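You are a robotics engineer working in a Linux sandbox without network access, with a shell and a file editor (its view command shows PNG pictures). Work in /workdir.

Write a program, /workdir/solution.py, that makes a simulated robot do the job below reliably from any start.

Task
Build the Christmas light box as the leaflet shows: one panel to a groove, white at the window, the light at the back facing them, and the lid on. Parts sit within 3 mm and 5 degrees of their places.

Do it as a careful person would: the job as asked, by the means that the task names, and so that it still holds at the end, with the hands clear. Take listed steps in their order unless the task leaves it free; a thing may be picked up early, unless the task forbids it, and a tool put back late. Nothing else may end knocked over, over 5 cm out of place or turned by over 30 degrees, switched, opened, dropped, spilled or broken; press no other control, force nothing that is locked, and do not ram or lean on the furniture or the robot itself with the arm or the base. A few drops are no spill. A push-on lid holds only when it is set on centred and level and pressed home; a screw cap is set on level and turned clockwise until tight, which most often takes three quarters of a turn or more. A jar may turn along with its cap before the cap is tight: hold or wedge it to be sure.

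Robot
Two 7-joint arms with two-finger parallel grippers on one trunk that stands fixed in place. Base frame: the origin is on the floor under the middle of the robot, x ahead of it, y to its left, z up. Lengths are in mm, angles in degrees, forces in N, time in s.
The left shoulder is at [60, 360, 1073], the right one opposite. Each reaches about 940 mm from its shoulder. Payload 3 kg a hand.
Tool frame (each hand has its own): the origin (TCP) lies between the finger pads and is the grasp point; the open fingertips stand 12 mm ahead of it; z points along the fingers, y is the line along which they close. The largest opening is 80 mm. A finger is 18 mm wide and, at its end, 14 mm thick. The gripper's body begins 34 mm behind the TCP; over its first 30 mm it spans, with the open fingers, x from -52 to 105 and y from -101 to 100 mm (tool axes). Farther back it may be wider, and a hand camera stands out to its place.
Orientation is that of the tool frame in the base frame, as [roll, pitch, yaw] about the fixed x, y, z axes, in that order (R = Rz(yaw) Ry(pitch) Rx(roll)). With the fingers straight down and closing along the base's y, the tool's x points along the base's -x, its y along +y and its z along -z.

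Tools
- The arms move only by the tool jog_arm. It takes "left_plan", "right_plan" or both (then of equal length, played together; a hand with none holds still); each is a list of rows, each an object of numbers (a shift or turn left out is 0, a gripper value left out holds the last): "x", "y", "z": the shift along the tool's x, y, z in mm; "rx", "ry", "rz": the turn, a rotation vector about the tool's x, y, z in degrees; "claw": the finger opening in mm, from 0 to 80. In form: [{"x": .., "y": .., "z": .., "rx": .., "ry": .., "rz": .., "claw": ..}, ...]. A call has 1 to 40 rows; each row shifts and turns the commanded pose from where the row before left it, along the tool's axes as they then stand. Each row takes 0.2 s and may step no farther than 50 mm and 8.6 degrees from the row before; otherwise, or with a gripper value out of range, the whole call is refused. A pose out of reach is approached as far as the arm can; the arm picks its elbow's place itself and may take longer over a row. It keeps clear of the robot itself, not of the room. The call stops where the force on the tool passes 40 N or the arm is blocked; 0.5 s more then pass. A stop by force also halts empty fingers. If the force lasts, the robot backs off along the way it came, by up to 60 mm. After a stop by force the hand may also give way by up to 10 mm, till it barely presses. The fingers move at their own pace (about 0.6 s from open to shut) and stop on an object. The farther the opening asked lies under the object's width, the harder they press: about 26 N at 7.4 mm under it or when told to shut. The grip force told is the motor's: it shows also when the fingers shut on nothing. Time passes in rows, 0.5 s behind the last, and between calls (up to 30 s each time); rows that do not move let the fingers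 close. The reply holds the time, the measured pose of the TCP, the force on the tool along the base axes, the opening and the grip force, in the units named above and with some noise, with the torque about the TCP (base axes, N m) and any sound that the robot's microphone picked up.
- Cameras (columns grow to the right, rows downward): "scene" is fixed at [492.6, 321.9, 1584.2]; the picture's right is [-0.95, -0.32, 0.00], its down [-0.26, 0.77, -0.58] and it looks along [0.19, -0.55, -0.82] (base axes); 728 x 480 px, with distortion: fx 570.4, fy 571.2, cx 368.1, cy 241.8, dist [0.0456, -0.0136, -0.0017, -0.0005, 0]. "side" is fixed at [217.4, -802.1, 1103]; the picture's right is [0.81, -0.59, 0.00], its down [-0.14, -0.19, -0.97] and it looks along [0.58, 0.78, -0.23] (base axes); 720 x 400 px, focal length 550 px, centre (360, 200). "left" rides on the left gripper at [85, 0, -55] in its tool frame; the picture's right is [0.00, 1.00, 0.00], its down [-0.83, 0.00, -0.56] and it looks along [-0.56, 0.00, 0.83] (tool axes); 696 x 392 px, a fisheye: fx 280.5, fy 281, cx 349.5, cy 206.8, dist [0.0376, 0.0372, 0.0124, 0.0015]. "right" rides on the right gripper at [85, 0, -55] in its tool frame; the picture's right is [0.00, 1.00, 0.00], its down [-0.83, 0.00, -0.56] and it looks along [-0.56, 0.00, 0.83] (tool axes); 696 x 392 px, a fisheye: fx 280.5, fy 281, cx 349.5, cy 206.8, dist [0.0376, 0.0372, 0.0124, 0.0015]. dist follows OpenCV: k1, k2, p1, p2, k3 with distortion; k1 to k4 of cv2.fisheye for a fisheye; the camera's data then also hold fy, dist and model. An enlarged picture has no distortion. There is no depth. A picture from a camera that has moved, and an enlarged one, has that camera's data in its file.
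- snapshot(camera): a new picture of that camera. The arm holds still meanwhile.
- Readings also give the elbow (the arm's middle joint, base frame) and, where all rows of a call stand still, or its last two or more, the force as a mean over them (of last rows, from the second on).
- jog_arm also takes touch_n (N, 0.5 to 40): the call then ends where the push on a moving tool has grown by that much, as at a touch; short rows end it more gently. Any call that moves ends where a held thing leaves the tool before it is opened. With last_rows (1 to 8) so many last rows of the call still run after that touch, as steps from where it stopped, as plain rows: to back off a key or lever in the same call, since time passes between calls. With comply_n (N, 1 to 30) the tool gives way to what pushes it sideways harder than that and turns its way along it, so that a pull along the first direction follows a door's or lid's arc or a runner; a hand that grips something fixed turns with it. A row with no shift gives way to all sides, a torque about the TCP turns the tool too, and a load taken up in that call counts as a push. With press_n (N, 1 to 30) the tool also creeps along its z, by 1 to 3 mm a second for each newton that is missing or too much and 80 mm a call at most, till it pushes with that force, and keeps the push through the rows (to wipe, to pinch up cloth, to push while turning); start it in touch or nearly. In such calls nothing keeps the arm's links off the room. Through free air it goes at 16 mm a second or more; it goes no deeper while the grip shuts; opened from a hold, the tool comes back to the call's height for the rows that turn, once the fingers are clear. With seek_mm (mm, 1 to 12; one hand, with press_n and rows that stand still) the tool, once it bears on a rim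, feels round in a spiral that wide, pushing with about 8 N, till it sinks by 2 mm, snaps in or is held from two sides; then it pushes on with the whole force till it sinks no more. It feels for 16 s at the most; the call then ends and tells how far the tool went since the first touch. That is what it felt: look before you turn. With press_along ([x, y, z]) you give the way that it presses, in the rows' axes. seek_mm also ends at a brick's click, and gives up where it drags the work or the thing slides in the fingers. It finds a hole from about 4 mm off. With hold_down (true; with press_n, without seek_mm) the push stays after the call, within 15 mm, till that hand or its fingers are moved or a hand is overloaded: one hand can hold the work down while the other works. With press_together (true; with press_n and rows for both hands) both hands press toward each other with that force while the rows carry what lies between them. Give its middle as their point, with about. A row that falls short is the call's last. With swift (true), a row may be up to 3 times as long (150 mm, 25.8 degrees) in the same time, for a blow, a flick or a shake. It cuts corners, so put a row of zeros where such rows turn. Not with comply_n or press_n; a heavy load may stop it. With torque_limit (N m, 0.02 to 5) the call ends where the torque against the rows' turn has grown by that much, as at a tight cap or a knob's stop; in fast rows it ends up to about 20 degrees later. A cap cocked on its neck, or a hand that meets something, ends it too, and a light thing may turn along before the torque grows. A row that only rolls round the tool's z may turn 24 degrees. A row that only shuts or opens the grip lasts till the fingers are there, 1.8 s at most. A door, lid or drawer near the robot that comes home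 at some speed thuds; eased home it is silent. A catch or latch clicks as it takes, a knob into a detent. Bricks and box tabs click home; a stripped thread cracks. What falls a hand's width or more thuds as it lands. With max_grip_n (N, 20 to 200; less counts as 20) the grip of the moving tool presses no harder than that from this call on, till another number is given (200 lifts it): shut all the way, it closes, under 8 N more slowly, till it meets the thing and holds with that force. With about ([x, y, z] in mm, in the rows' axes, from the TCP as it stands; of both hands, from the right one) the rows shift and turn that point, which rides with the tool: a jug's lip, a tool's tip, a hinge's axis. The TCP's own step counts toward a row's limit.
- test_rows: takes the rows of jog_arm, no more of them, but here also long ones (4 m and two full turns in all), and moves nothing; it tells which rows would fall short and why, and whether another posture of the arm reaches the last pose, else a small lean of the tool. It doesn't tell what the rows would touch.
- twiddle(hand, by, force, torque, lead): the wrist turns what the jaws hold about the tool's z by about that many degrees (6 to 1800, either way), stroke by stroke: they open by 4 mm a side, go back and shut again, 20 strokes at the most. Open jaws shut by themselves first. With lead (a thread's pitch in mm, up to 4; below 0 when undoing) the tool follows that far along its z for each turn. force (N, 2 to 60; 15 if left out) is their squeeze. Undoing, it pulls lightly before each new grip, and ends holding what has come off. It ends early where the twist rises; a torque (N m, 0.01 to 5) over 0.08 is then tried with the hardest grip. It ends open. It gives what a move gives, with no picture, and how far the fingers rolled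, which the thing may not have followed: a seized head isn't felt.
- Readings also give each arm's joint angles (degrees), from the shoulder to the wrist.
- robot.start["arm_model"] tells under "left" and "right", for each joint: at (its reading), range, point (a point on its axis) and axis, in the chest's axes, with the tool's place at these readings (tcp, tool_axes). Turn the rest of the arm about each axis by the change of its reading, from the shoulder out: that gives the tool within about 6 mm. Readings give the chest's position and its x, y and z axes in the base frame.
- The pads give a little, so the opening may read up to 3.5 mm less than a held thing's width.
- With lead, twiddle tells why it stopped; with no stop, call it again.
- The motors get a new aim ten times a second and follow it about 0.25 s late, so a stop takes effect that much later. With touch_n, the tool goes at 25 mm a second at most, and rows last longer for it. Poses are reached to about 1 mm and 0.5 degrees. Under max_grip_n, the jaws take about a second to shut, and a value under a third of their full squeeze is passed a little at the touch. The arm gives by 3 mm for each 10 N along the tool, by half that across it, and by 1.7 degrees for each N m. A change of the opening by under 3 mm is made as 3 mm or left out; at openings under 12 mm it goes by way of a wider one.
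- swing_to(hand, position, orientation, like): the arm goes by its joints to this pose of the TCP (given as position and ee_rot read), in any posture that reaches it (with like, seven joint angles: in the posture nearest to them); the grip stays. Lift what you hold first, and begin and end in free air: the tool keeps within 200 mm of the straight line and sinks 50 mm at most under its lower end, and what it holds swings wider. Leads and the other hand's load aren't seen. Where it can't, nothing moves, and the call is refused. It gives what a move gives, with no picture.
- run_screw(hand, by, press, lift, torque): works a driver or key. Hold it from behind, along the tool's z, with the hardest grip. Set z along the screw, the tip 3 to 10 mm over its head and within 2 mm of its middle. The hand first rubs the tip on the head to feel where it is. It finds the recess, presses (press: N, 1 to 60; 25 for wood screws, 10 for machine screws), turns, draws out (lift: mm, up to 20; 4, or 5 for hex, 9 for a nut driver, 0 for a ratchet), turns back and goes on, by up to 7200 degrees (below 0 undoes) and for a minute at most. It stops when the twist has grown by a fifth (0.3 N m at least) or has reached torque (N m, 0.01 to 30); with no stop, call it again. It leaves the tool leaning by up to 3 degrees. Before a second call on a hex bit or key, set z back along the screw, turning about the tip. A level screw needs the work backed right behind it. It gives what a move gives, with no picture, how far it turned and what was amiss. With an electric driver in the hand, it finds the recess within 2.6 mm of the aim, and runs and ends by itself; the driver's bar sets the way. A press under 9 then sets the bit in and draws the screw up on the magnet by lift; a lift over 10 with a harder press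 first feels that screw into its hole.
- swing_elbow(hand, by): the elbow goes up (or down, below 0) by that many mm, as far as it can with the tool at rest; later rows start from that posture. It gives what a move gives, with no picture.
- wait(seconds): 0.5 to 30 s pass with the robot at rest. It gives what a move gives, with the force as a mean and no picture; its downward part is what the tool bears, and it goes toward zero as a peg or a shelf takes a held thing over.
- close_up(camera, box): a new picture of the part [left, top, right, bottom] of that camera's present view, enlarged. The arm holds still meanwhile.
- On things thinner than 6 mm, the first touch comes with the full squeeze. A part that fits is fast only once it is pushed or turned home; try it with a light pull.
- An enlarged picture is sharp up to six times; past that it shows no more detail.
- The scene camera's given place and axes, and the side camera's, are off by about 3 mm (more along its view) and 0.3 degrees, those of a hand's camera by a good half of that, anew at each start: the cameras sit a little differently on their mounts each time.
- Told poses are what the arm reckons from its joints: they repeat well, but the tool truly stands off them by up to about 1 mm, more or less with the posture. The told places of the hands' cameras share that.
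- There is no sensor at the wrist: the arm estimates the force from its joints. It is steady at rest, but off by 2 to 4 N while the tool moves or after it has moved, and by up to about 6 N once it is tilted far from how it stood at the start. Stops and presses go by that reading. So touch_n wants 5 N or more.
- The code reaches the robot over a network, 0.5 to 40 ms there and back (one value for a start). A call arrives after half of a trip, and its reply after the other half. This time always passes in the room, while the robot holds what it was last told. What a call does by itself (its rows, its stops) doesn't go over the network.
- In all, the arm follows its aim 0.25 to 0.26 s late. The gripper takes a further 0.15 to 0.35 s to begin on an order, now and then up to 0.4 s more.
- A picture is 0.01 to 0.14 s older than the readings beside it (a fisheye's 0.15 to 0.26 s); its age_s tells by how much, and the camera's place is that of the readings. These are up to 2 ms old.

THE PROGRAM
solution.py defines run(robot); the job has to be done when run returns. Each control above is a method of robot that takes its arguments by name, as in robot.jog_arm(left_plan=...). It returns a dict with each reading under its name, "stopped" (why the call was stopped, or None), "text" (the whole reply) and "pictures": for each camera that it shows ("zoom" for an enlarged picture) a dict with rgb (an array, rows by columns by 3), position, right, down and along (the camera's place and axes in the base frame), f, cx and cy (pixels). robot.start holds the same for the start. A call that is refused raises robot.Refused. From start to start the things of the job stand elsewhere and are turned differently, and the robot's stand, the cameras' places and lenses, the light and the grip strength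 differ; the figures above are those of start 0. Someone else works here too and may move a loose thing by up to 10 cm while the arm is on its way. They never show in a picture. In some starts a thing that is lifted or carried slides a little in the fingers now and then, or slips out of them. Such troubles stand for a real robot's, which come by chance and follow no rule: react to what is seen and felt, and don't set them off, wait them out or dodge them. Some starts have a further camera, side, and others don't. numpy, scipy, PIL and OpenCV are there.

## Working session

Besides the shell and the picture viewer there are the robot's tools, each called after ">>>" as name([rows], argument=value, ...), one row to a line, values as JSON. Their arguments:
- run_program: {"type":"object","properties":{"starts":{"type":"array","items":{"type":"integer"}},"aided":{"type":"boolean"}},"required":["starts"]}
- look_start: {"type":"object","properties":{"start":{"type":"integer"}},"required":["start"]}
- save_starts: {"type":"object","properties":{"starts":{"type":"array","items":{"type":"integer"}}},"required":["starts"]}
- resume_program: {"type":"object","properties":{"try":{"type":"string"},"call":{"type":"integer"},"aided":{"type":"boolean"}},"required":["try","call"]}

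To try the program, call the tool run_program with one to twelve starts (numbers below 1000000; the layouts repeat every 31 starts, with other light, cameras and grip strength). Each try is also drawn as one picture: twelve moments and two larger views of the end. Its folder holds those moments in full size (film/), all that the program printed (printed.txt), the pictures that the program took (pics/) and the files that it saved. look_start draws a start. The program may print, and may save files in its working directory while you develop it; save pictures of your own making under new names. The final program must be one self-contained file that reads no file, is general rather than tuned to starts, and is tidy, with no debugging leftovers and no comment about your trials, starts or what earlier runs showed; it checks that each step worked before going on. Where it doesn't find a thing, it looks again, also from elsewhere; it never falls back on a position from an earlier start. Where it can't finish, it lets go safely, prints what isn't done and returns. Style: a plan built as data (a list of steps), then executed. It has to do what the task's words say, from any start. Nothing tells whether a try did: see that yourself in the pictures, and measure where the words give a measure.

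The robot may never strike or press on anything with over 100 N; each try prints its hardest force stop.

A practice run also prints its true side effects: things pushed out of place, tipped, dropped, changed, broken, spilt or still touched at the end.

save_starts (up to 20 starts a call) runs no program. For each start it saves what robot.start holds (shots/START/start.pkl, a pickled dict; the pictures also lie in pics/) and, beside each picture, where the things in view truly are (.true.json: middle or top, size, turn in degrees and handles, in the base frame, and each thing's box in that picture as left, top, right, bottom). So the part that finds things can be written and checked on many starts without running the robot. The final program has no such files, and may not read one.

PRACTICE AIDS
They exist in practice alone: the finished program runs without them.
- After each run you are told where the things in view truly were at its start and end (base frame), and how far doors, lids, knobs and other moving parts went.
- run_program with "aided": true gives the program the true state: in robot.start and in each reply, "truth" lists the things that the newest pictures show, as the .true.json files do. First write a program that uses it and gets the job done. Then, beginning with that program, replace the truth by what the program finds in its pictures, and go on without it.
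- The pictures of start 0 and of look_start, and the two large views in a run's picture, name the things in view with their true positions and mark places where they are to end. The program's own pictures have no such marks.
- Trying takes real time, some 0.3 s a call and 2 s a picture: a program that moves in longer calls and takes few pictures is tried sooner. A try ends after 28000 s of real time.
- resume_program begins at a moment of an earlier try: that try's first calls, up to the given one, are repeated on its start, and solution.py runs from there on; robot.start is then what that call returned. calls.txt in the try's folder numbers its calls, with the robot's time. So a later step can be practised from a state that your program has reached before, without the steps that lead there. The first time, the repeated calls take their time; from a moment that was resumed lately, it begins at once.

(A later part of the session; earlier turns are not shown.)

>>> run_program(starts=[145,136,157,176,167,161,165,169,170,171,173,175], aided=true)

```text
start 145: the program ran to its end; ended at 296 s after 245 calls; force stops 0; side effects: none; picture: runs/020_start145/film.png
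truly, at the start (base frame, mm): light box case middle [790.0, -167.0, 789.0], turned -176.0 degrees; white snowman panel middle [652.0, 23.0, 793.0], turned -76.0 degrees; green fir panel middle [740.0, -361.0, 793.0], turned -79.0 degrees; red cottage panel middle [611.0, -386.0, 793.0], turned -79.0 degrees; gold deer panel middle [780.0, 55.0, 793.0], turned -76.0 degrees; teal forest panel middle [716.0, 39.0, 793.0], turned -76.0 degrees; purple mountain panel middle [676.0, -373.0, 793.0], turned -79.0 degrees; blue sky panel middle [844.0, 71.0, 793.0], turned -76.0 degrees; light panel middle [808.0, -348.0, 793.0], turned -79.0 degrees; red light box lid middle [641.0, -181.0, 757.0], turned -92.0 degrees; low wall middle [707.0, 675.0, 774.0], turned -90.0 degrees
truly, at the end (base frame, mm): light box case middle [783.0, -166.0, 789.0], turned -175.0 degrees; white snowman panel middle [779.0, -121.0, 791.0], turned -175.0 degrees; green fir panel middle [780.0, -133.0, 791.0], turned -175.0 degrees; red cottage panel middle [782.0, -145.0, 791.0], turned -175.0 degrees; gold deer panel middle [783.0, -157.0, 791.0], turned -175.0 degrees; teal forest panel middle [783.0, -169.0, 791.0], turned -175.0 degrees; purple mountain panel middle [785.0, -181.0, 791.0], turned -175.0 degrees; blue sky panel middle [786.0, -193.0, 791.0], turned -175.0 degrees; light panel middle [787.0, -210.0, 791.0], turned -175.0 degrees; red light box lid middle [783.0, -166.0, 844.0], turned 5.0 degrees; slotted stand middle [711.0, -366.0, 750.0], turned -79.0 degrees; low wall middle [707.0, 675.0, 774.0], turned -90.0 degrees
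The light box is built.

start 136: the program ran to its end; ended at 274 s after 247 calls; force stops 0; side effects: none; picture: runs/020_start136/film.png
truly, at the start (base frame, mm): light box case middle [799.0, -182.0, 789.0], turned -115.0 degrees; white snowman panel middle [606.0, 12.0, 793.0], turned -89.0 degrees; green fir panel middle [784.0, -358.0, 793.0], turned -91.0 degrees; red cottage panel middle [652.0, -355.0, 793.0], turned -91.0 degrees; gold deer panel middle [738.0, 16.0, 793.0], turned -89.0 degrees; teal forest panel middle [672.0, 14.0, 793.0], turned -89.0 degrees; purple mountain panel middle [718.0, -357.0, 793.0], turned -91.0 degrees; blue sky panel middle [804.0, 17.0, 793.0], turned -89.0 degrees; light panel middle [852.0, -360.0, 793.0], turned -91.0 degrees; red light box lid middle [617.0, -183.0, 757.0], turned 11.0 degrees; model lamp post middle [675.0, 230.0, 775.0], turned -90.0 degrees; gold tree middle [745.0, 230.0, 777.0], turned -90.0 degrees; tiny present middle [610.0, 230.0, 754.0], turned -90.0 degrees; slotted stand middle [708.0, 15.0, 750.0], turned -89.0 degrees; snowman figure middle [680.0, 305.0, 770.0], turned -90.0 degrees; red roof middle [840.0, 215.0, 774.0], turned -90.0 degrees
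truly, at the end (base frame, mm): light box case middle [794.0, -185.0, 789.0], turned -114.0 degrees; white snowman panel middle [753.0, -165.0, 791.0], turned -114.0 degrees; green fir panel middle [764.0, -171.0, 791.0], turned -114.0 degrees; red cottage panel middle [775.0, -176.0, 791.0], turned -114.0 degrees; gold deer panel middle [786.0, -181.0, 791.0], turned -115.0 degrees; teal forest panel middle [797.0, -186.0, 791.0], turned -114.0 degrees; purple mountain panel middle [808.0, -191.0, 791.0], turned -114.0 degrees; blue sky panel middle [818.0, -196.0, 791.0], turned -114.0 degrees; light panel middle [834.0, -203.0, 791.0], turned -115.0 degrees; red light box lid middle [794.0, -185.0, 844.0], turned 66.0 degrees; slotted stand middle [753.0, -357.0, 750.0], turned -91.0 degrees; low wall middle [707.0, 675.0, 774.0], turned -90.0 degrees
The light box is built.

start 157: the program ran to its end; ended at 384 s after 311 calls; force stops 0; side effects: none; picture: runs/020_start157/film.png
truly, at the start (base frame, mm): light box case middle [808.0, -202.0, 789.0], turned -149.0 degrees; white snowman panel middle [639.0, 29.0, 793.0], turned -96.0 degrees; green fir panel middle [784.0, -376.0, 793.0], turned -88.0 degrees; red cottage panel middle [652.0, -380.0, 793.0], turned -88.0 degrees; gold deer panel middle [771.0, 16.0, 793.0], turned -96.0 degrees; teal forest panel middle [705.0, 22.0, 793.0], turned -96.0 degrees; purple mountain panel middle [718.0, -378.0, 793.0], turned -88.0 degrees; blue sky panel middle [836.0, 9.0, 793.0], turned -96.0 degrees; light panel middle [853.0, -374.0, 793.0], turned -88.0 degrees; red light box lid middle [634.0, -208.0, 757.0], turned -94.0 degrees; low wall middle [707.0, 625.0, 774.0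], turned -90.0 degrees; low wall middle [753.0, 625.0, 774.0], turned -90.0 degrees; wall stand middle [730.0, 625.0, 749.0], turned -90.0 degrees; battery tea light middle [610.0, 250.0, 760.0], turned -90.0 degrees; snowy base middle [755.0, 420.0, 749.0], turned -90.0 degrees; snowman figure middle [680.0, 255.0, 770.0], turned -90.0 degrees
truly, at the end (base frame, mm): light box case middle [803.0, -203.0, 789.0], turned -148.0 degrees; white snowman panel middle [780.0, -165.0, 791.0], turned -148.0 degrees; green fir panel middle [787.0, -175.0, 791.0], turned -148.0 degrees; red cottage panel middle [793.0, -186.0, 791.0], turned -148.0 degrees; gold deer panel middle [799.0, -196.0, 791.0], turned -148.0 degrees; teal forest panel middle [805.0, -206.0, 791.0], turned -148.0 degrees; purple mountain panel middle [812.0, -216.0, 791.0], turned -148.0 degrees; blue sky panel middle [818.0, -226.0, 791.0], turned -148.0 degrees; light panel middle [827.0, -240.0, 791.0], turned -148.0 degrees; red light box lid middle [803.0, -203.0, 844.0], turned -148.0 degrees; low wall middle [707.0, 625.0, 774.0], turned -90.0 degrees; low wall middle [753.0, 625.0, 774.0], turned -90.0 degrees; wall stand middle [730.0, 625.0, 749.0], turned -90.0 degrees; slotted stand middle [754.0, -377.0, 750.0], turned -88.0 degrees; battery tea light middle [610.0, 250.0, 760.0], turned -90.0 degrees; snowy base middle [755.0, 420.0, 749.0], turned -90.0 degrees
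Setback while trying to put the red cottage panel in: stopped in row 4 (right hand): the held thing left the tool; the commanded pose is now the measured one.
Setback while trying to put the light panel in: stopped in row 4 (right hand): the held thing left the tool; the commanded pose is now the measured one.
The light box is built.

start 176: the program ran to its end; ended at 304 s after 247 calls; force stops 0; side effects: none; picture: runs/020_start176/film.png
truly, at the start (base frame, mm): light box case middle [790.0, -167.0, 789.0], turned -176.0 degrees; white snowman panel middle [652.0, 23.0, 793.0], turned -76.0 degrees; green fir panel middle [740.0, -361.0, 793.0], turned -79.0 degrees; red cottage panel middle [611.0, -386.0, 793.0], turned -79.0 degrees; gold deer panel middle [780.0, 55.0, 793.0], turned -76.0 degrees; teal forest panel middle [716.0, 39.0, 793.0], turned -76.0 degrees; purple mountain panel middle [676.0, -373.0, 793.0], turned -79.0 degrees; blue sky panel middle [844.0, 71.0, 793.0], turned -76.0 degrees; light panel middle [808.0, -348.0, 793.0], turned -79.0 degrees; red light box lid middle [641.0, -181.0, 757.0], turned -92.0 degrees; slotted stand middle [751.0, 48.0, 750.0], turned -76.0 degrees; model lamp post middle [675.0, 230.0, 775.0], turned -90.0 degrees; tiny present middle [610.0, 230.0, 754.0], turned -90.0 degrees; gold tree middle [745.0, 230.0, 777.0], turned -90.0 degrees; red roof middle [840.0, 215.0, 774.0], turned -90.0 degrees; snowman figure middle [680.0, 305.0, 770.0], turned -90.0 degrees
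truly, at the end (base frame, mm): light box case middle [785.0, -166.0, 789.0], turned -174.0 degrees; white snowman panel middle [781.0, -121.0, 791.0], turned -174.0 degrees; green fir panel middle [782.0, -133.0, 791.0], turned -174.0 degrees; red cottage panel middle [783.0, -145.0, 791.0], turned -174.0 degrees; gold deer panel middle [784.0, -157.0, 791.0], turned -175.0 degrees; teal forest panel middle [785.0, -169.0, 791.0], turned -174.0 degrees; purple mountain panel middle [787.0, -181.0, 791.0], turned -175.0 degrees; blue sky panel middle [788.0, -193.0, 791.0], turned -175.0 degrees; light panel middle [789.0, -210.0, 791.0], turned -174.0 degrees; red light box lid middle [785.0, -166.0, 844.0], turned 6.0 degrees; slotted stand middle [710.0, -366.0, 750.0], turned -79.0 degrees; low wall middle [707.0, 675.0, 774.0], turned -90.0 degrees
The light box is built.

start 167: the program ran to its end; ended at 329 s after 282 calls; force stops 0; side effects: none; picture: runs/020_start167/film.png
truly, at the start (base frame, mm): light box case middle [799.0, -182.0, 789.0], turned -115.0 degrees; white snowman panel middle [606.0, 12.0, 793.0], turned -89.0 degrees; green fir panel middle [784.0, -358.0, 793.0], turned -91.0 degrees; red cottage panel middle [652.0, -355.0, 793.0], turned -91.0 degrees; gold deer panel middle [738.0, 16.0, 793.0], turned -89.0 degrees; teal forest panel middle [672.0, 14.0, 793.0], turned -89.0 degrees; purple mountain panel middle [718.0, -357.0, 793.0], turned -91.0 degrees; blue sky panel middle [804.0, 17.0, 793.0], turned -89.0 degrees; light panel middle [852.0, -360.0, 793.0], turned -91.0 degrees; red light box lid middle [617.0, -183.0, 757.0], turned 11.0 degrees; model lamp post middle [675.0, 230.0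, 775.0], turned -90.0 degrees; tiny present middle [610.0, 230.0, 754.0], turned -90.0 degrees; gold tree middle [745.0, 230.0, 777.0], turned -90.0 degrees; slotted stand middle [708.0, 15.0, 750.0], turned -89.0 degrees; snowman figure middle [680.0, 305.0, 770.0], turned -90.0 degrees; battery tea light middle [610.0, 300.0, 760.0], turned -90.0 degrees
truly, at the end (base frame, mm): light box case middle [797.0, -186.0, 789.0], turned -115.0 degrees; white snowman panel middle [756.0, -166.0, 791.0], turned -115.0 degrees; green fir panel middle [767.0, -171.0, 791.0], turned -115.0 degrees; red cottage panel middle [778.0, -177.0, 791.0], turned -115.0 degrees; gold deer panel middle [789.0, -182.0, 791.0], turned -115.0 degrees; teal forest panel middle [799.0, -186.0, 791.0], turned -115.0 degrees; purple mountain panel middle [810.0, -191.0, 791.0], turned -115.0 degrees; blue sky panel middle [821.0, -197.0, 791.0], turned -115.0 degrees; light panel middle [837.0, -204.0, 791.0], turned -115.0 degrees; red light box lid middle [797.0, -186.0, 844.0], turned 65.0 degrees; slotted stand middle [753.0, -357.0, 750.0], turned -91.0 degrees; low wall middle [707.0, 675.0, 774.0], turned -90.0 degrees
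Setback while trying to put the lid on: the lid did not come down over the rim.
Setback while trying to put the lid on: the hand did not get to its place.
The light box is built.

start 161: the program ran to its end; ended at 339 s after 265 calls; force stops 0; side effects: none; picture: runs/020_start161/film.png
truly, at the start (base frame, mm): light box case middle [801.0, -151.0, 789.0], turned 46.0 degrees; white snowman panel middle [613.0, 80.0, 793.0], turned -104.0 degrees; green fir panel middle [758.0, -369.0, 793.0], turned -97.0 degrees; red cottage panel middle [627.0, -353.0, 793.0], turned -97.0 degrees; gold deer panel middle [741.0, 48.0, 793.0], turned -104.0 degrees; teal forest panel middle [677.0, 64.0, 793.0], turned -104.0 degrees; purple mountain panel middle [692.0, -361.0, 793.0], turned -97.0 degrees; blue sky panel middle [805.0, 32.0, 793.0], turned -104.0 degrees; light panel middle [826.0, -377.0, 793.0], turned -97.0 degrees; red light box lid middle [619.0, -167.0, 757.0], turned 73.0 degrees; tiny present middle [610.0, 230.0, 754.0], turned -90.0 degrees; model lamp post middle [675.0, 230.0, 775.0], turned -90.0 degrees
truly, at the end (base frame, mm): light box case middle [756.0, -168.0, 789.0], turned 26.0 degrees; white snowman panel middle [776.0, -209.0, 791.0], turned 26.0 degrees; green fir panel middle [771.0, -197.0, 791.0], turned 26.0 degrees; red cottage panel middle [765.0, -187.0, 791.0], turned 26.0 degrees; gold deer panel middle [761.0, -175.0, 791.0], turned 26.0 degrees; teal forest panel middle [755.0, -165.0, 791.0], turned 27.0 degrees; purple mountain panel middle [749.0, -155.0, 791.0], turned 26.0 degrees; blue sky panel middle [744.0, -144.0, 791.0], turned 26.0 degrees; light panel middle [736.0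, -129.0, 791.0], turned 26.0 degrees; red light box lid middle [756.0, -169.0, 844.0], turned 26.0 degrees; slotted stand middle [727.0, -365.0, 750.0], turned -97.0 degrees; low wall middle [707.0, 675.0, 774.0], turned -90.0 degrees
The light box is built.

start 165: the program ran to its end; ended at 313 s after 271 calls; force stops 1, the hardest at 96 N; side effects: none; picture: runs/020_start165/film.png
truly, at the start (base frame, mm): light box case middle [795.0, -157.0, 789.0], turned -84.0 degrees; white snowman panel middle [581.0, 23.0, 793.0], turned -90.0 degrees; green fir panel middle [709.0, -371.0, 793.0], turned -94.0 degrees; red cottage panel middle [577.0, -360.0, 793.0], turned -94.0 degrees; gold deer panel middle [713.0, 23.0, 793.0], turned -90.0 degrees; teal forest panel middle [647.0, 23.0, 793.0], turned -90.0 degrees; purple mountain panel middle [643.0, -365.0, 793.0], turned -94.0 degrees; blue sky panel middle [779.0, 24.0, 793.0], turned -90.0 degrees; light panel middle [777.0, -376.0, 793.0], turned -94.0 degrees; red light box lid middle [638.0, -179.0, 757.0], turned -97.0 degrees; slotted stand middle [679.0, -368.0, 750.0], turned -94.0 degrees; slotted stand middle [683.0, 23.0, 750.0], turned -90.0 degrees; tiny present middle [610.0, 230.0, 754.0], turned -90.0 degrees; model lamp post middle [675.0, 230.0, 775.0], turned -90.0 degrees; gold tree middle [745.0, 230.0, 777.0], turned -90.0 degrees; battery tea light middle [610.0, 300.0, 760.0], turned -90.0 degrees
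truly, at the end (base frame, mm): light box case middle [791.0, -140.0, 789.0], turned -97.0 degrees; white snowman panel middle [746.0, -134.0, 791.0], turned -97.0 degrees; green fir panel middle [758.0, -136.0, 791.0], turned -97.0 degrees; red cottage panel middle [770.0, -137.0, 791.0], turned -97.0 degrees; gold deer panel middle [782.0, -139.0, 791.0], turned -97.0 degrees; teal forest panel middle [794.0, -141.0, 791.0], turned -97.0 degrees; purple mountain panel middle [806.0, -142.0, 791.0], turned -97.0 degrees; blue sky panel middle [818.0, -143.0, 791.0], turned -97.0 degrees; light panel middle [834.0, -145.0, 791.0], turned -97.0 degrees; red light box lid middle [791.0, -140.0, 844.0], turned -97.0 degrees; slotted stand middle [678.0, -368.0, 750.0], turned -94.0 degrees; low wall middle [707.0, 675.0, 774.0], turned -90.0 degrees
Setback while trying to bring the case within reach: the fingers closed to 0.0 mm, not on the 4 mm expected.
The light box is built.

start 169: the program ran to its end; ended at 337 s after 256 calls; force stops 0; side effects: none; picture: runs/020_start169/film.png
truly, at the start (base frame, mm): light box case middle [781.0, -190.0, 789.0], turned 78.0 degrees; white snowman panel middle [605.0, 34.0, 793.0], turned -95.0 degrees; green fir panel middle [766.0, -361.0, 793.0], turned -87.0 degrees; red cottage panel middle [634.0, -368.0, 793.0], turned -87.0 degrees; gold deer panel middle [737.0, 22.0, 793.0], turned -95.0 degrees; teal forest panel middle [671.0, 28.0, 793.0], turned -95.0 degrees; purple mountain panel middle [700.0, -365.0, 793.0], turned -87.0 degrees; blue sky panel middle [802.0, 16.0, 793.0], turned -95.0 degrees; light panel middle [834.0, -358.0, 793.0], turned -87.0 degrees; red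 light box lid middle [605.0, -182.0, 757.0], turned -95.0 degrees; slotted stand middle [707.0, 25.0, 750.0], turned -95.0 degrees; tiny present middle [610.0, 230.0, 754.0], turned -90.0 degrees; model lamp post middle [675.0, 230.0, 775.0], turned -90.0 degrees; gold tree middle [745.0, 230.0, 777.0], turned -90.0 degrees; battery tea light middle [610.0, 300.0, 760.0], turned -90.0 degrees; snowman figure middle [680.0, 305.0, 770.0], turned -90.0 degrees
truly, at the end (base frame, mm): light box case middle [769.0, -185.0, 789.0], turned 94.0 degrees; white snowman panel middle [815.0, -183.0, 791.0], turned 94.0 degrees; green fir panel middle [802.0, -184.0, 791.0], turned 93.0 degrees; red cottage panel middle [791.0, -185.0, 791.0], turned 94.0 degrees; gold deer panel middle [778.0, -185.0, 791.0], turned 94.0 degrees; teal forest panel middle [767.0, -186.0, 791.0], turned 94.0 degrees; purple mountain panel middle [755.0, -187.0, 791.0], turned 93.0 degrees; blue sky panel middle [743.0, -187.0, 791.0], turned 94.0 degrees; light panel middle [726.0, -189.0, 791.0], turned 94.0 degrees; red light box lid middle [769.0, -186.0, 844.0], turned -87.0 degrees; slotted stand middle [735.0, -363.0, 750.0], turned -87.0 degrees; low wall middle [707.0, 675.0, 774.0], turned -90.0 degrees
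The light box is built.

start 170: the program ran to its end; ended at 303 s after 265 calls; force stops 0; side effects: none; picture: runs/020_start170/film.png
truly, at the start (base frame, mm): light box case middle [814.0, -151.0, 789.0], turned -49.0 degrees; white snowman panel middle [588.0, 66.0, 793.0], turned -97.0 degrees; green fir panel middle [745.0, -336.0, 793.0], turned -89.0 degrees; red cottage panel middle [613.0, -339.0, 793.0], turned -89.0 degrees; gold deer panel middle [719.0, 51.0, 793.0], turned -97.0 degrees; teal forest panel middle [654.0, 58.0, 793.0], turned -97.0 degrees; purple mountain panel middle [679.0, -338.0, 793.0], turned -89.0 degrees; blue sky panel middle [785.0, 43.0, 793.0], turned -97.0 degrees; light panel middle [813.0, -335.0, 793.0], turned -89.0 degrees; red light box lid middle [636.0, -130.0, 757.0], turned -86.0 degrees; slotted stand middle [689.0, 54.0, 750.0], turned -97.0 degrees; model lamp post middle [675.0, 230.0, 775.0], turned -90.0 degrees; tiny present middle [610.0, 230.0, 754.0], turned -90.0 degrees; gold tree middle [745.0, 230.0, 777.0], turned -90.0 degrees; slotted stand middle [714.0, -337.0, 750.0], turned -89.0 degrees; battery tea light middle [610.0, 300.0, 760.0], turned -90.0 degrees
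truly, at the end (base frame, mm): light box case middle [768.0, -153.0, 789.0], turned -68.0 degrees; white snowman panel middle [726.0, -170.0, 791.0], turned -68.0 degrees; green fir panel middle [737.0, -165.0, 791.0], turned -68.0 degrees; red cottage panel middle [748.0, -160.0, 791.0], turned -68.0 degrees; gold deer panel middle [759.0, -156.0, 791.0], turned -68.0 degrees; teal forest panel middle [770.0, -151.0, 791.0], turned -68.0 degrees; purple mountain panel middle [781.0, -147.0, 791.0], turned -68.0 degrees; blue sky panel middle [793.0, -143.0, 791.0], turned -68.0 degrees; light panel middle [808.0, -136.0, 791.0], turned -68.0 degrees; red light box lid middle [768.0, -152.0, 844.0], turned -68.0 degrees; slotted stand middle [714.0, -337.0, 750.0], turned -89.0 degrees; low wall middle [707.0, 675.0, 774.0], turned -90.0 degrees
The light box is built.

start 171: the program ran to its end; ended at 308 s after 265 calls; force stops 0; side effects: none; picture: runs/020_start171/film.png
truly, at the start (base frame, mm): light box case middle [840.0, -178.0, 789.0], turned -90.0 degrees; white snowman panel middle [649.0, 32.0, 793.0], turned -87.0 degrees; green fir panel middle [737.0, -371.0, 793.0], turned -97.0 degrees; red cottage panel middle [606.0, -355.0, 793.0], turned -97.0 degrees; gold deer panel middle [781.0, 38.0, 793.0], turned -87.0 degrees; teal forest panel middle [715.0, 35.0, 793.0], turned -87.0 degrees; purple mountain panel middle [672.0, -363.0, 793.0], turned -97.0 degrees; blue sky panel middle [847.0, 41.0, 793.0], turned -87.0 degrees; light panel middle [805.0, -380.0, 793.0], turned -97.0 degrees; red light box lid middle [689.0, -156.0, 757.0], turned -73.0 degrees; slotted stand middle [707.0, -368.0, 750.0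], turned -97.0 degrees; tiny present middle [610.0, 230.0, 754.0], turned -90.0 degrees; model lamp post middle [675.0, 230.0, 775.0], turned -90.0 degrees; slotted stand middle [751.0, 37.0, 750.0], turned -87.0 degrees
truly, at the end (base frame, mm): light box case middle [808.0, -190.0, 789.0], turned -104.0 degrees; white snowman panel middle [765.0, -178.0, 791.0], turned -104.0 degrees; green fir panel middle [776.0, -181.0, 791.0], turned -104.0 degrees; red cottage panel middle [788.0, -184.0, 791.0], turned -104.0 degrees; gold deer panel middle [800.0, -187.0, 791.0], turned -104.0 degrees; teal forest panel middle [811.0, -190.0, 791.0], turned -104.0 degrees; purple mountain panel middle [823.0, -193.0, 791.0], turned -104.0 degrees; blue sky panel middle [834.0, -196.0, 791.0], turned -104.0 degrees; light panel middle [850.0, -200.0, 791.0], turned -105.0 degrees; red light box lid middle [808.0, -190.0, 844.0], turned -104.0 degrees; slotted stand middle [707.0, -368.0, 750.0], turned -97.0 degrees; low wall middle [707.0, 675.0, 774.0], turned -90.0 degrees
The light box is built.

start 173: the program ran to its end; ended at 277 s after 251 calls; force stops 0; side effects: none; picture: runs/020_start173/film.png
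truly, at the start (base frame, mm): light box case middle [790.0, -142.0, 789.0], turned -105.0 degrees; white snowman panel middle [644.0, 42.0, 793.0], turned -90.0 degrees; green fir panel middle [710.0, -349.0, 793.0], turned -84.0 degrees; red cottage panel middle [579.0, -362.0, 793.0], turned -84.0 degrees; gold deer panel middle [776.0, 41.0, 793.0], turned -90.0 degrees; teal forest panel middle [710.0, 41.0, 793.0], turned -90.0 degrees; purple mountain panel middle [645.0, -356.0, 793.0], turned -84.0 degrees; blue sky panel middle [842.0, 41.0, 793.0], turned -90.0 degrees; light panel middle [778.0, -343.0, 793.0], turned -84.0 degrees; red light box lid middle [617.0, -150.0, 757.0], turned -85.0 degrees; tiny present middle [610.0, 230.0, 754.0], turned -90.0 degrees; model lamp post middle [675.0, 230.0, 775.0], turned -90.0 degrees; slotted stand middle [745.0, 41.0, 750.0], turned -90.0 degrees; slotted stand middle [680.0, -352.0, 750.0], turned -84.0 degrees; battery tea light middle [610.0, 300.0, 760.0], turned -90.0 degrees; gold tree middle [745.0, 230.0, 777.0], turned -90.0 degrees
truly, at the end (base frame, mm): light box case middle [787.0, -146.0, 789.0], turned -105.0 degrees; white snowman panel middle [743.0, -134.0, 791.0], turned -105.0 degrees; green fir panel middle [755.0, -137.0, 791.0], turned -105.0 degrees; red cottage panel middle [766.0, -140.0, 791.0], turned -105.0 degrees; gold deer panel middle [778.0, -143.0, 791.0], turned -105.0 degrees; teal forest panel middle [789.0, -146.0, 791.0], turned -105.0 degrees; purple mountain panel middle [801.0, -149.0, 791.0], turned -105.0 degrees; blue sky panel middle [813.0, -153.0, 791.0], turned -105.0 degrees; light panel middle [829.0, -157.0, 791.0], turned -105.0 degrees;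 red light box lid middle [786.0, -147.0, 844.0], turned -105.0 degrees; slotted stand middle [680.0, -352.0, 750.0], turned -84.0 degrees; low wall middle [707.0, 675.0, 774.0], turned -90.0 degrees
The light box is built.

start 175: the program ran to its end; ended at 288 s after 256 calls; force stops 0; side effects: none; picture: runs/020_start175/film.png
truly, at the start (base frame, mm): light box case middle [797.0, -145.0, 789.0], turned -82.0 degrees; white snowman panel middle [620.0, 85.0, 793.0], turned -106.0 degrees; green fir panel middle [751.0, -348.0, 793.0], turned -96.0 degrees; red cottage panel middle [620.0, -334.0, 793.0], turned -96.0 degrees; gold deer panel middle [747.0, 48.0, 793.0], turned -106.0 degrees; teal forest panel middle [683.0, 66.0, 793.0], turned -106.0 degrees; purple mountain panel middle [686.0, -341.0, 793.0], turned -96.0 degrees; blue sky panel middle [810.0, 30.0, 793.0], turned -106.0 degrees; light panel middle [819.0, -356.0, 793.0], turned -96.0 degrees; red light box lid middle [634.0, -145.0, 757.0], turned -87.0 degrees; tiny present middle [610.0, 230.0, 754.0], turned -90.0 degrees; slotted stand middle [718.0, 56.0, 750.0], turned -106.0 degrees; slotted stand middle [721.0, -345.0, 750.0], turned -96.0 degrees; model lamp post middle [675.0, 230.0, 775.0], turned -90.0 degrees; battery tea light middle [610.0, 300.0, 760.0], turned -90.0 degrees; gold tree middle [745.0, 230.0, 777.0], turned -90.0 degrees
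truly, at the end (base frame, mm): light box case middle [785.0, -148.0, 789.0], turned -86.0 degrees; white snowman panel middle [740.0, -151.0, 791.0], turned -86.0 degrees; green fir panel middle [752.0, -150.0, 791.0], turned -86.0 degrees; red cottage panel middle [764.0, -149.0, 791.0], turned -86.0 degrees; gold deer panel middle [776.0, -148.0, 791.0], turned -86.0 degrees; teal forest panel middle [788.0, -147.0, 791.0], turned -86.0 degrees; purple mountain panel middle [800.0, -146.0, 791.0], turned -86.0 degrees; blue sky panel middle [812.0, -146.0, 791.0], turned -86.0 degrees; light panel middle [829.0, -144.0, 791.0], turned -86.0 degrees; red light box lid middle [785.0, -149.0, 844.0], turned -86.0 degrees; slotted stand middle [721.0, -345.0, 750.0], turned -96.0 degrees; low wall middle [707.0, 675.0, 774.0], turned -90.0 degrees
The light box is built.
```

```bash
cd /workdir; head -30 runs/020_start165/notes.txt | cut -c1-260; echo; sed -n 10,32p runs/020_start165/calls.txt | cut -c1-260; echo; grep -n -A30 "put the lid on" runs/020_start167/notes.txt | cut -c1-240
```

```text
  0     0 move the left hand aside
  2     4 find the parts
 14    18 bring the case within reach
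 16    25   track case [ 793.3 -155.9  -83.8] moved [ 0.7 -0.3 -0. ] err [-1.7  1.1  0.2] dz -1.1 0.94
 16    25   track case [ 793.4 -155.9  -83.8] moved [ 0. -0. -0.] err [-1.6  1.1  0.2] dz -1.1 0.95
 16    25   plan case (array([-5.,  0., -5.]), (0, -54, 832, 0, 0, 4)) front 534.00
 18    30   track case [ 801.5 -157.8  -83.5] moved [ 8.1 -1.9  0.2] err [-46.5 -14.8  -3.5] dz -1.3 0.91
 21    34 SETBACK the fingers closed to 0.0 mm, not on the 4 mm expected
 38    61   track case [ 846.2 -142.5  -79.9] moved [ 0.6 -0.2 -0.1] err [-1.8  0.5  0.1] dz 0.3 0.97
 38    61   track case [ 846.2 -142.5  -79.9] moved [ 0. -0. -0.] err [-1.8  0.5  0.1] dz 0.2 0.97
 38    61   plan case (array([-50.,   0., -20.]), (0, -54, 832, 0, 0, 4)) front 531.00
 40    67   track case [ 848.6 -145.9  -79.8] moved [ 2.3 -3.5  0.1] err [ 0.6 -2.9  0.2] dz -1.2 0.94
 47    76   track case [ 796.2 -140.9  -99.8] moved [-0.   1.5  0.1] err [ 0.2 -1.9  0.2] dz -0.3 0.93
 47    76 bring the right stand within reach
 47    76 bring the left stand within reach
 47    76   plan left stand (array([-10.,  -5.,   0.]), (0, -99.0, 836, 0, 0, 2.0)) front 531.00
 49    79   track left stand [683.1  20.4 -89.8] moved [ 4.3 -4.1  0.1] err [ 0.1 -2.6  0.2] dz -1.3 1.00
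 56    87   track left stand [670.8  22.3 -89.7] moved [2.  2.8 0.2] err [-0.2 -1.7  0.3] dz -0.8 1.00
 56    87 put the white snowman panel in
 58    90   track left stand [670.8  21.5 -89.7] moved [-0.  -0.8  0. ] err [-0.2 -2.5  0.3] dz -1.5 0.99
 66    99   held white slid [ 0.2 -0.   0.9] [-0.2  0.2 -0.1] 0.9938493 err [2.  0.2 0.3] tilt 3.5/4
 66    99   track case [ 795.3 -141.1  -99.8] moved [-0.9 -0.2 -0. ] err [-0.7 -2.1  0.2] dz -1.3 0.94
 70   101   held white slid [0.2 0.3 0.8] [-0.2  0.4 -0.2] 0.9789595 err [1.6 0.4 0.8] tilt 3.9/4
 70   101   track case [ 795.7 -140.6  -99.8] moved [0.4 0.6 0. ] err [-0.3 -1.6  0.2] dz -1.4 0.92
 72   103   far 0.07 tilt 4
 74   104   far 0.35 tilt 5
 76   106   far 0.25 tilt 1
 80   111   track case [ 795.4 -140.9  -99.8] moved [-0.3 -0.3  0. ] err [-0.6 -1.9  0.2] dz -1.6 0.96
 80   111   filling 0.86 true [-0.2  0.5  0. ] tilt 0
 80   111 put the green fir panel in

10 13.2 s snapshot
11 15.6 s jog_arm
12 15.6 s snapshot
13 17.9 s jog_arm
14 18.0 s snapshot
15 24.6 s jog_arm
16 24.6 s snapshot
17 29.6 s jog_arm
18 29.6 s snapshot
19 30.9 s jog_arm
20 32.6 s jog_arm
21 33.9 s jog_arm
22 34.7 s jog_arm
23 35.8 s jog_arm
24 38.9 s jog_arm
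25 43.3 s jog_arm
26 43.3 s snapshot
27 45.6 s jog_arm
28 45.7 s snapshot
29 48.0 s jog_arm
30 48.1 s snapshot
31 49.8 s jog_arm
32 49.9 s snapshot

99:217   224 put the lid on
100-219   226   track case [ 795.5 -187.3 -114.8] moved [0.  0.1 0. ] err [-1.5 -1.3  0.2] dz 1.5 0.96
101-221   228   track case [ 795.4 -187.4 -114.7] moved [-0.2 -0.1  0.1] err [-1.6 -1.4  0.3] dz 1.4 0.93
102-223   231   track lid [ 615.1 -184.  -169.1] moved [-0.1 -1.1 -0.2] err [-1.9 -1.  -0.1] dz -0.4 1.00
103-228   238   heldlid moved [-0.  -0.3  0.1] dz 1.4 [0.1 0.2] 0.99 err [-1.5  0.   0. ] z 878.6 (881.0, 0)
104-230   241   heldlid moved [-0.4 -0.2  0. ] dz 0.0 [-0.2  0. ] 0.98 err [-1.4 -1.   0. ] z 864.6 (867.0, 0)
105-232   246 SETBACK the lid did not come down over the rim
106-234   249 SETBACK the hand did not get to its place
107-239   258 STOP stopped in row 8 (right hand): the force on the tool changed by as much as was asked; the commanded pose now l [615.0, -183.4, 766.8] [0.3, -0.4, -0.3] 20.80
108-254   286   track case [ 795.3 -187.3 -114.9] moved [ 1.2 -1.4 -0.2] err [-0.7 -1.3  0.1] dz 1.9 0.96
109-256   287   track case [ 795.2 -187.5 -114.7] moved [-0.1 -0.2  0.2] err [-0.8 -1.5  0.3] dz 0.3 0.93
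110-258   290   track lid [ 614.8 -184.2 -168.9] moved [ 0.2 -0.6 -0.1] err [-2.2 -1.2  0.1] dz -0.2 1.00
111-263   297   heldlid moved [0.2 0.2 0. ] dz 1.2 [0.1 0.2] 0.99 err [-1.6 -0.4  0.1] z 877.6 (880.0, 0)
112-265   300   heldlid moved [-0.5 -0.1  0.1] dz 0.0 [-0.1  0. ] 0.97 err [-0.9 -0.8 -0.5] z 863.0 (865.0, 0)
113-267   305 STOP stopped in row 15 (right hand): the force on the tool changed by as much as was asked; the commanded pose now  [796.1, -187.0, 854.1] [-1.1, 0.3, 1.3] 20.80
114-271   310   heldlid moved [ 1.4  0.1 -0.1] dz -8.4 [-0.1 -0.2] 0.99 err [-0.4 -1.4  0.1] z 841.6 (844.0, 0)
115-271   310 let go
116-274   313 push the right stand back
117-274   313 push the left stand back
118-276   316   track left stand [673.8  11.5 -88.8] moved [-0.2 -0.8 -0. ] err [-2.2 -1.5  0.2] dz 1.8 0.99
119-281   325   track left stand [703.6  11.8 -89.1] moved [-3.7 -0.9 -0.4] err [-2.4 -1.2 -0.1] dz 2.1 0.99
120-281   325 withdraw the hand
121-282   329 END
```

```bash
cd /workdir; grep -n "STOP\|TEXT" runs/020_start165/notes.txt | cut -c1-300; tail -25 runs/020_start165/notes.txt | cut -c1-220; grep -v "jog_arm$\|snapshot$\|close_up$" runs/020_start165/calls.txt | head; cat runs/020_start165/printed.txt; ls runs/020_start165/pics | head -12
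```

```text
113:263   301 STOP stopped in row 16 (right hand): the force on the tool changed by as much as was asked; the commanded pose now  [788.4, -139.7, 853.7] [-0.6, -0.8, 1.4] 20.80
114:265   305 STOP stopped in row 1 (right hand): the force on the tool passed its limit at 96 N (the readings are from after the [792.9, -139.7, 857.1] [-1.1, 0.1, -0.3] 52.80
115:265   305 TEXT ['stops so far: 1, the hardest at 96 N']
116:266   306 TEXT ['stops so far: 1, the hardest at 96 N']
119:268   307 TEXT ['stops so far: 1, the hardest at 96 N']
120:269   308 TEXT ['stops so far: 1, the hardest at 96 N']
121:270   309 TEXT ['stops so far: 1, the hardest at 96 N']
125:271   313 TEXT ['stops so far: 1, the hardest at 96 N']
240   271   far 0.26 tilt 4
242   273   far 0.73 tilt 4
244   274   far 0.63 tilt 1
248   279   track case [ 791.7 -142.7  -98.7] moved [-0.7 -1.   0.4] err [-0.3 -2.7  0.3] dz -1.1 0.94
248   279   filling 0.84 true [0.2 0.2 0. ] tilt 0
248   279 put the lid on
250   283   track case [ 790.3 -139.7  -98.7] moved [-1.4  3.  -0. ] err [-1.7  0.3  0.3] dz -1.0 0.94
252   285   track case [ 790.3 -139.9  -98.7] moved [ 0.  -0.2 -0. ] err [-1.7  0.1  0.3] dz -0.9 0.94
254   288   track lid [ 633.7 -178.   -97.1] moved [-0.7  0.   0. ] err [-4.3  1.  -0.1] dz -1.8 0.72
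259   294   heldlid moved [3.  2.1 0.4] dz 0.6 [ 0.1 -0.2] 0.99 err [-0.9  1.6  0.2] z 875.9 (880.0, 0)
261   296   heldlid moved [-0.1 -0.5 -0. ] dz 0.3 [ 0.2 -0. ] 0.97 err [-1.4  0.4  0.4] z 861.1 (865.0, 0)
263   301 STOP stopped in row 16 (right hand): the force on the tool changed by as much as was asked; the commanded pose now  [788.4, -139.7, 853.7] [-0.6, -0.8, 1.4] 20.80
265   305 STOP stopped in row 1 (right hand): the force on the tool passed its limit at 96 N (the readings are from after the [792.9, -139.7, 857.1] [-1.1, 0.1, -0.3] 52.80
265   305 TEXT ['stops so far: 1, the hardest at 96 N']
266   306 TEXT ['stops so far: 1, the hardest at 96 N']
267   306   heldlid moved [-1.   0.3  2.3] dz -10.9 [-0.1 -0.4] 0.99 err [-1.6  0.4  0.3] z 839.1 (844.0, 0)
267   306 let go
268   307 TEXT ['stops so far: 1, the hardest at 96 N']
269   308 TEXT ['stops so far: 1, the hardest at 96 N']
270   309 TEXT ['stops so far: 1, the hardest at 96 N']
270   309 push the right stand back
270   309 push the left stand back
270   309 withdraw the hand
271   313 TEXT ['stops so far: 1, the hardest at 96 N']
271   313 END
Setback while trying to bring the case within reach: the fingers closed to 0.0 mm, not on the 4 mm expected.
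The light box is built.
000_left.json
000_left.png
000_right.json
000_right.png
000_scene.json
000_scene.png
000_side.json
000_side.png
005_right.json
005_right.png
007_right.json
007_right.png
```

View /workdir/runs/020_start165/film.png

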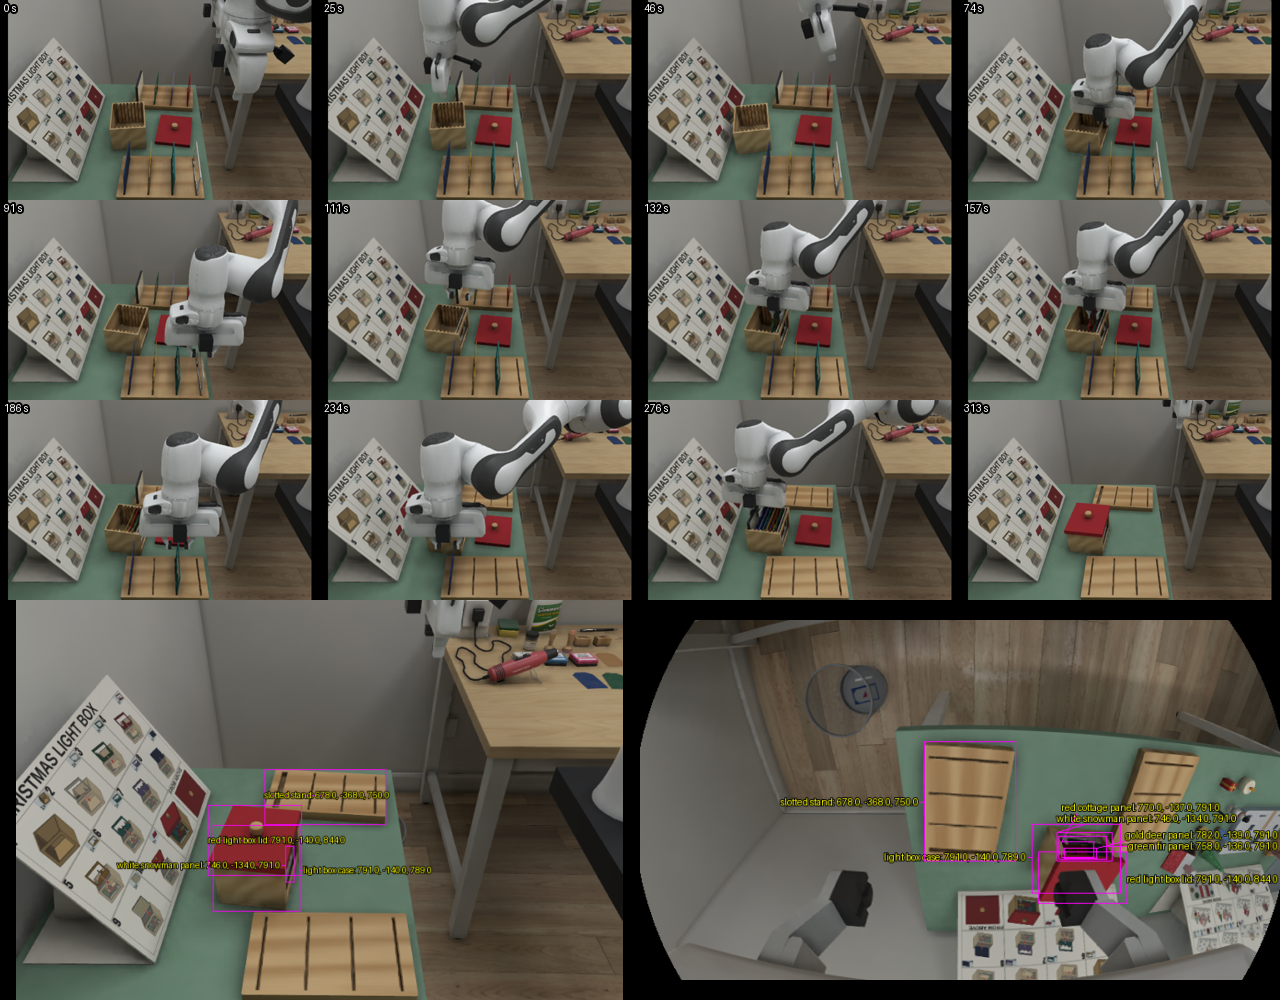

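```bash
cd /workdir; cat > solution.py <<'E'
def show(tag, r):
    print(tag, r['time'], r['right_position'], r['right_ee_rot'], 'F', r['right_contact_force'], 'M', r['right_moment'], r['right_width'], r['right_gripper_force'], r['right_joint angles'], r['right_elbow'], r.get('stopped'))
    print('   ', [l for l in r['text'].split('\n') if not l.startswith(('left', 'right', 'time', 'chest', 'stopped'))])
def run(robot):
    show('start', robot.start)
    show('press', robot.jog_arm(right_plan=[{"z": 1.2}] * 4 + [{"z": -1.2}] * 4))
    show('open', robot.jog_arm(right_plan=[{"claw": 53}]))
    robot.snapshot(camera='right'); robot.snapshot(camera='scene')
E
```

```text
(no output)
```

>>> resume_program(try="020_start165", call=263)

```text
start 165: the program ran to its end; ended at 305 s after 4 calls; force stops 1, the hardest at 96 N; side effects: none; picture: runs/021_start165/film.png
truly, at the start (base frame, mm): light box case middle [795.0, -157.0, 789.0], turned -84.0 degrees; white snowman panel middle [581.0, 23.0, 793.0], turned -90.0 degrees; green fir panel middle [709.0, -371.0, 793.0], turned -94.0 degrees; red cottage panel middle [577.0, -360.0, 793.0], turned -94.0 degrees; gold deer panel middle [713.0, 23.0, 793.0], turned -90.0 degrees; teal forest panel middle [647.0, 23.0, 793.0], turned -90.0 degrees; purple mountain panel middle [643.0, -365.0, 793.0], turned -94.0 degrees; blue sky panel middle [779.0, 24.0, 793.0], turned -90.0 degrees; light panel middle [777.0, -376.0, 793.0], turned -94.0 degrees; red light box lid middle [638.0, -179.0, 757.0], turned -97.0 degrees; slotted stand middle [679.0, -368.0, 750.0], turned -94.0 degrees; slotted stand middle [683.0, 23.0, 750.0], turned -90.0 degrees; tiny present middle [610.0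, 230.0, 754.0], turned -90.0 degrees; model lamp post middle [675.0, 230.0, 775.0], turned -90.0 degrees; gold tree middle [745.0, 230.0, 777.0], turned -90.0 degrees; battery tea light middle [610.0, 300.0, 760.0], turned -90.0 degrees
truly, at the end (base frame, mm): light box case middle [791.0, -140.0, 789.0], turned -97.0 degrees; white snowman panel middle [746.0, -134.0, 791.0], turned -97.0 degrees; green fir panel middle [758.0, -136.0, 791.0], turned -97.0 degrees; red cottage panel middle [770.0, -137.0, 791.0], turned -97.0 degrees; gold deer panel middle [782.0, -139.0, 791.0], turned -97.0 degrees; teal forest panel middle [794.0, -141.0, 791.0], turned -97.0 degrees; purple mountain panel middle [806.0, -142.0, 791.0], turned -97.0 degrees; blue sky panel middle [818.0, -143.0, 791.0], turned -97.0 degrees; light panel middle [834.0, -145.0, 791.0], turned -97.0 degrees; red light box lid middle [791.0, -140.0, 844.0], turned -97.0 degrees; light box leaflet middle [1022.0, -173.0, 873.0], turned -90.0 degrees; slotted stand middle [671.0, 23.0, 750.0], turned -90.0 degrees; slotted stand middle [678.0, -368.0, 750.0], turned -94.0 degrees; red roof middle [840.0, 215.0, 774.0], turned -90.0 degrees; gold tree middle [745.0, 230.0, 777.0], turned -90.0 degrees; model lamp post middle [675.0, 230.0, 775.0], turned -90.0 degrees
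start 301.3 [788.4, -139.7, 853.6] [179.8, 0.5, 178.3] F [-0.6, -0.8, 1.4] M [-0.08, -0.18, 0.16] 20.8 19.8 [9.2, 53.9, 11.4, 69.0, -10.9, 57.6, 23.5] [356.1, -295.0, 1194.0] stopped in row 16 (right hand): the force on the tool changed by as much as was asked; the commanded pose now lies on the row's line, as far along as the tool got
    []
press 303.4 [788.4, -139.7, 853.6] [179.8, 0.5, 178.4] F [-0.7, -0.6, 2.0] M [-0.11, -0.15, 0.19] 20.8 19.9 [9.2, 53.9, 11.4, 69.0, -10.9, 57.5, 23.4] [356.1, -295.0, 1194.0] None
    []
open 304.7 [792.7, -139.9, 856.9] [179.8, 1.3, 178.2] F [-1.1, 0.1, -0.3] M [0.02, -0.17, 0.04] 52.8 0.2 [9.3, 54.0, 11.2, 68.4, -11.0, 57.3, 23.6] [357.1, -295.0, 1193.0] stopped in row 1 (right hand): the force on the tool passed its limit at 96 N (the readings are from after the stop); the commanded pose is now the measured one
    ['stops so far: 1, the hardest at 96 N']
```

```bash
cd /workdir; cat > solution.py <<'E'
def show(tag, r):
    print(tag, r['time'], r['right_position'], r['right_ee_rot'], 'F', r['right_contact_force'], 'M', r['right_moment'], r['right_width'], r['right_gripper_force'], (r.get('stopped') or '')[:90])
def run(robot):
    show('press', robot.jog_arm(right_plan=[{"z": 1.2}] * 4 + [{"z": -1.2}] * 4))
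    robot.close_up(camera='right', box=[280, 250, 420, 390]); robot.close_up(camera='side', box=[300, 150, 420, 270]); robot.snapshot(camera='side')
    for w in (24, 28, 32, 36, 40, 44, 48, 53):
        show('open %d' % w, robot.jog_arm(right_plan=[{"claw": w}]))
    robot.close_up(camera='right', box=[280, 250, 420, 390])
E
```

```text
(no output)
```

>>> resume_program(try="020_start165", call=263)

```text
start 165: the program ran to its end; ended at 312 s after 13 calls; force stops 0; side effects: lbox lid is still touched; picture: runs/022_start165/film.png
truly, at the start (base frame, mm): light box case middle [795.0, -157.0, 789.0], turned -84.0 degrees; white snowman panel middle [581.0, 23.0, 793.0], turned -90.0 degrees; green fir panel middle [709.0, -371.0, 793.0], turned -94.0 degrees; red cottage panel middle [577.0, -360.0, 793.0], turned -94.0 degrees; gold deer panel middle [713.0, 23.0, 793.0], turned -90.0 degrees; teal forest panel middle [647.0, 23.0, 793.0], turned -90.0 degrees; purple mountain panel middle [643.0, -365.0, 793.0], turned -94.0 degrees; blue sky panel middle [779.0, 24.0, 793.0], turned -90.0 degrees; light panel middle [777.0, -376.0, 793.0], turned -94.0 degrees; red light box lid middle [638.0, -179.0, 757.0], turned -97.0 degrees; slotted stand middle [679.0, -368.0, 750.0], turned -94.0 degrees; slotted stand middle [683.0, 23.0, 750.0], turned -90.0 degrees; tiny present middle [610.0, 230.0, 754.0], turned -90.0 degrees; model lamp post middle [675.0, 230.0, 775.0], turned -90.0 degrees; gold tree middle [745.0, 230.0, 777.0], turned -90.0 degrees; battery tea light middle [610.0, 300.0, 760.0], turned -90.0 degrees
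truly, at the end (base frame, mm): light box case middle [792.0, -140.0, 789.0], turned -99.0 degrees; white snowman panel middle [748.0, -133.0, 791.0], turned -99.0 degrees; green fir panel middle [760.0, -135.0, 791.0], turned -99.0 degrees; red cottage panel middle [772.0, -137.0, 791.0], turned -99.0 degrees; gold deer panel middle [783.0, -139.0, 791.0], turned -99.0 degrees; teal forest panel middle [795.0, -140.0, 791.0], turned -99.0 degrees; red light box lid middle [792.0, -141.0, 844.0], turned -99.0 degrees; slotted stand middle [671.0, 23.0, 750.0], turned -90.0 degrees; light box leaflet middle [1022.0, -173.0, 873.0], turned -90.0 degrees; slotted stand middle [678.0, -368.0, 750.0], turned -94.0 degrees; red roof middle [840.0, 215.0, 774.0], turned -90.0 degrees; gold tree middle [745.0, 230.0, 777.0], turned -90.0 degrees; model lamp post middle [675.0, 230.0, 775.0], turned -90.0 degrees; tiny present middle [610.0, 230.0, 754.0], turned -90.0 degrees; low wall middle [707.0, 675.0, 774.0], turned -90.0 degrees
press 303.4 [788.4, -139.7, 853.6] [179.8, 0.5, 178.4] F [-0.7, -0.6, 2.0] M [-0.11, -0.15, 0.19] 20.8 19.9 
open 24 304.8 [788.4, -139.6, 853.6] [179.8, 0.5, 177.9] F [0.0, -0.2, 1.7] M [0.01, -0.1, 0.1] 23.8 0.0 
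open 28 305.8 [788.4, -139.7, 853.6] [179.8, 0.5, 177.9] F [0.0, -0.6, 1.6] M [0.01, -0.11, 0.11] 27.8 0.1 
open 32 306.7 [788.4, -139.6, 853.6] [179.8, 0.5, 177.9] F [-0.2, -0.5, 1.5] M [0.01, -0.12, 0.11] 31.9 0.1 
open 36 307.8 [788.4, -139.6, 853.6] [179.8, 0.5, 177.9] F [-0.6, -0.6, 1.1] M [0.01, -0.14, 0.11] 35.8 0.1 
open 40 309.0 [788.4, -139.6, 853.6] [179.8, 0.5, 177.9] F [-0.8, -0.6, 1.2] M [0.02, -0.16, 0.11] 39.8 0.2 
open 44 310.1 [788.4, -139.7, 853.6] [179.8, 0.5, 177.9] F [-1.0, -0.6, 1.3] M [0.02, -0.2, 0.1] 43.8 0.1 
open 48 311.0 [788.4, -139.7, 853.6] [179.8, 0.5, 177.9] F [-0.7, -0.5, 1.7] M [0.01, -0.16, 0.09] 47.7 0.0 
open 53 312.0 [788.4, -139.7, 853.6] [179.8, 0.5, 177.9] F [-0.7, -0.4, 1.4] M [0.0, -0.16, 0.1] 52.6 0.1
```

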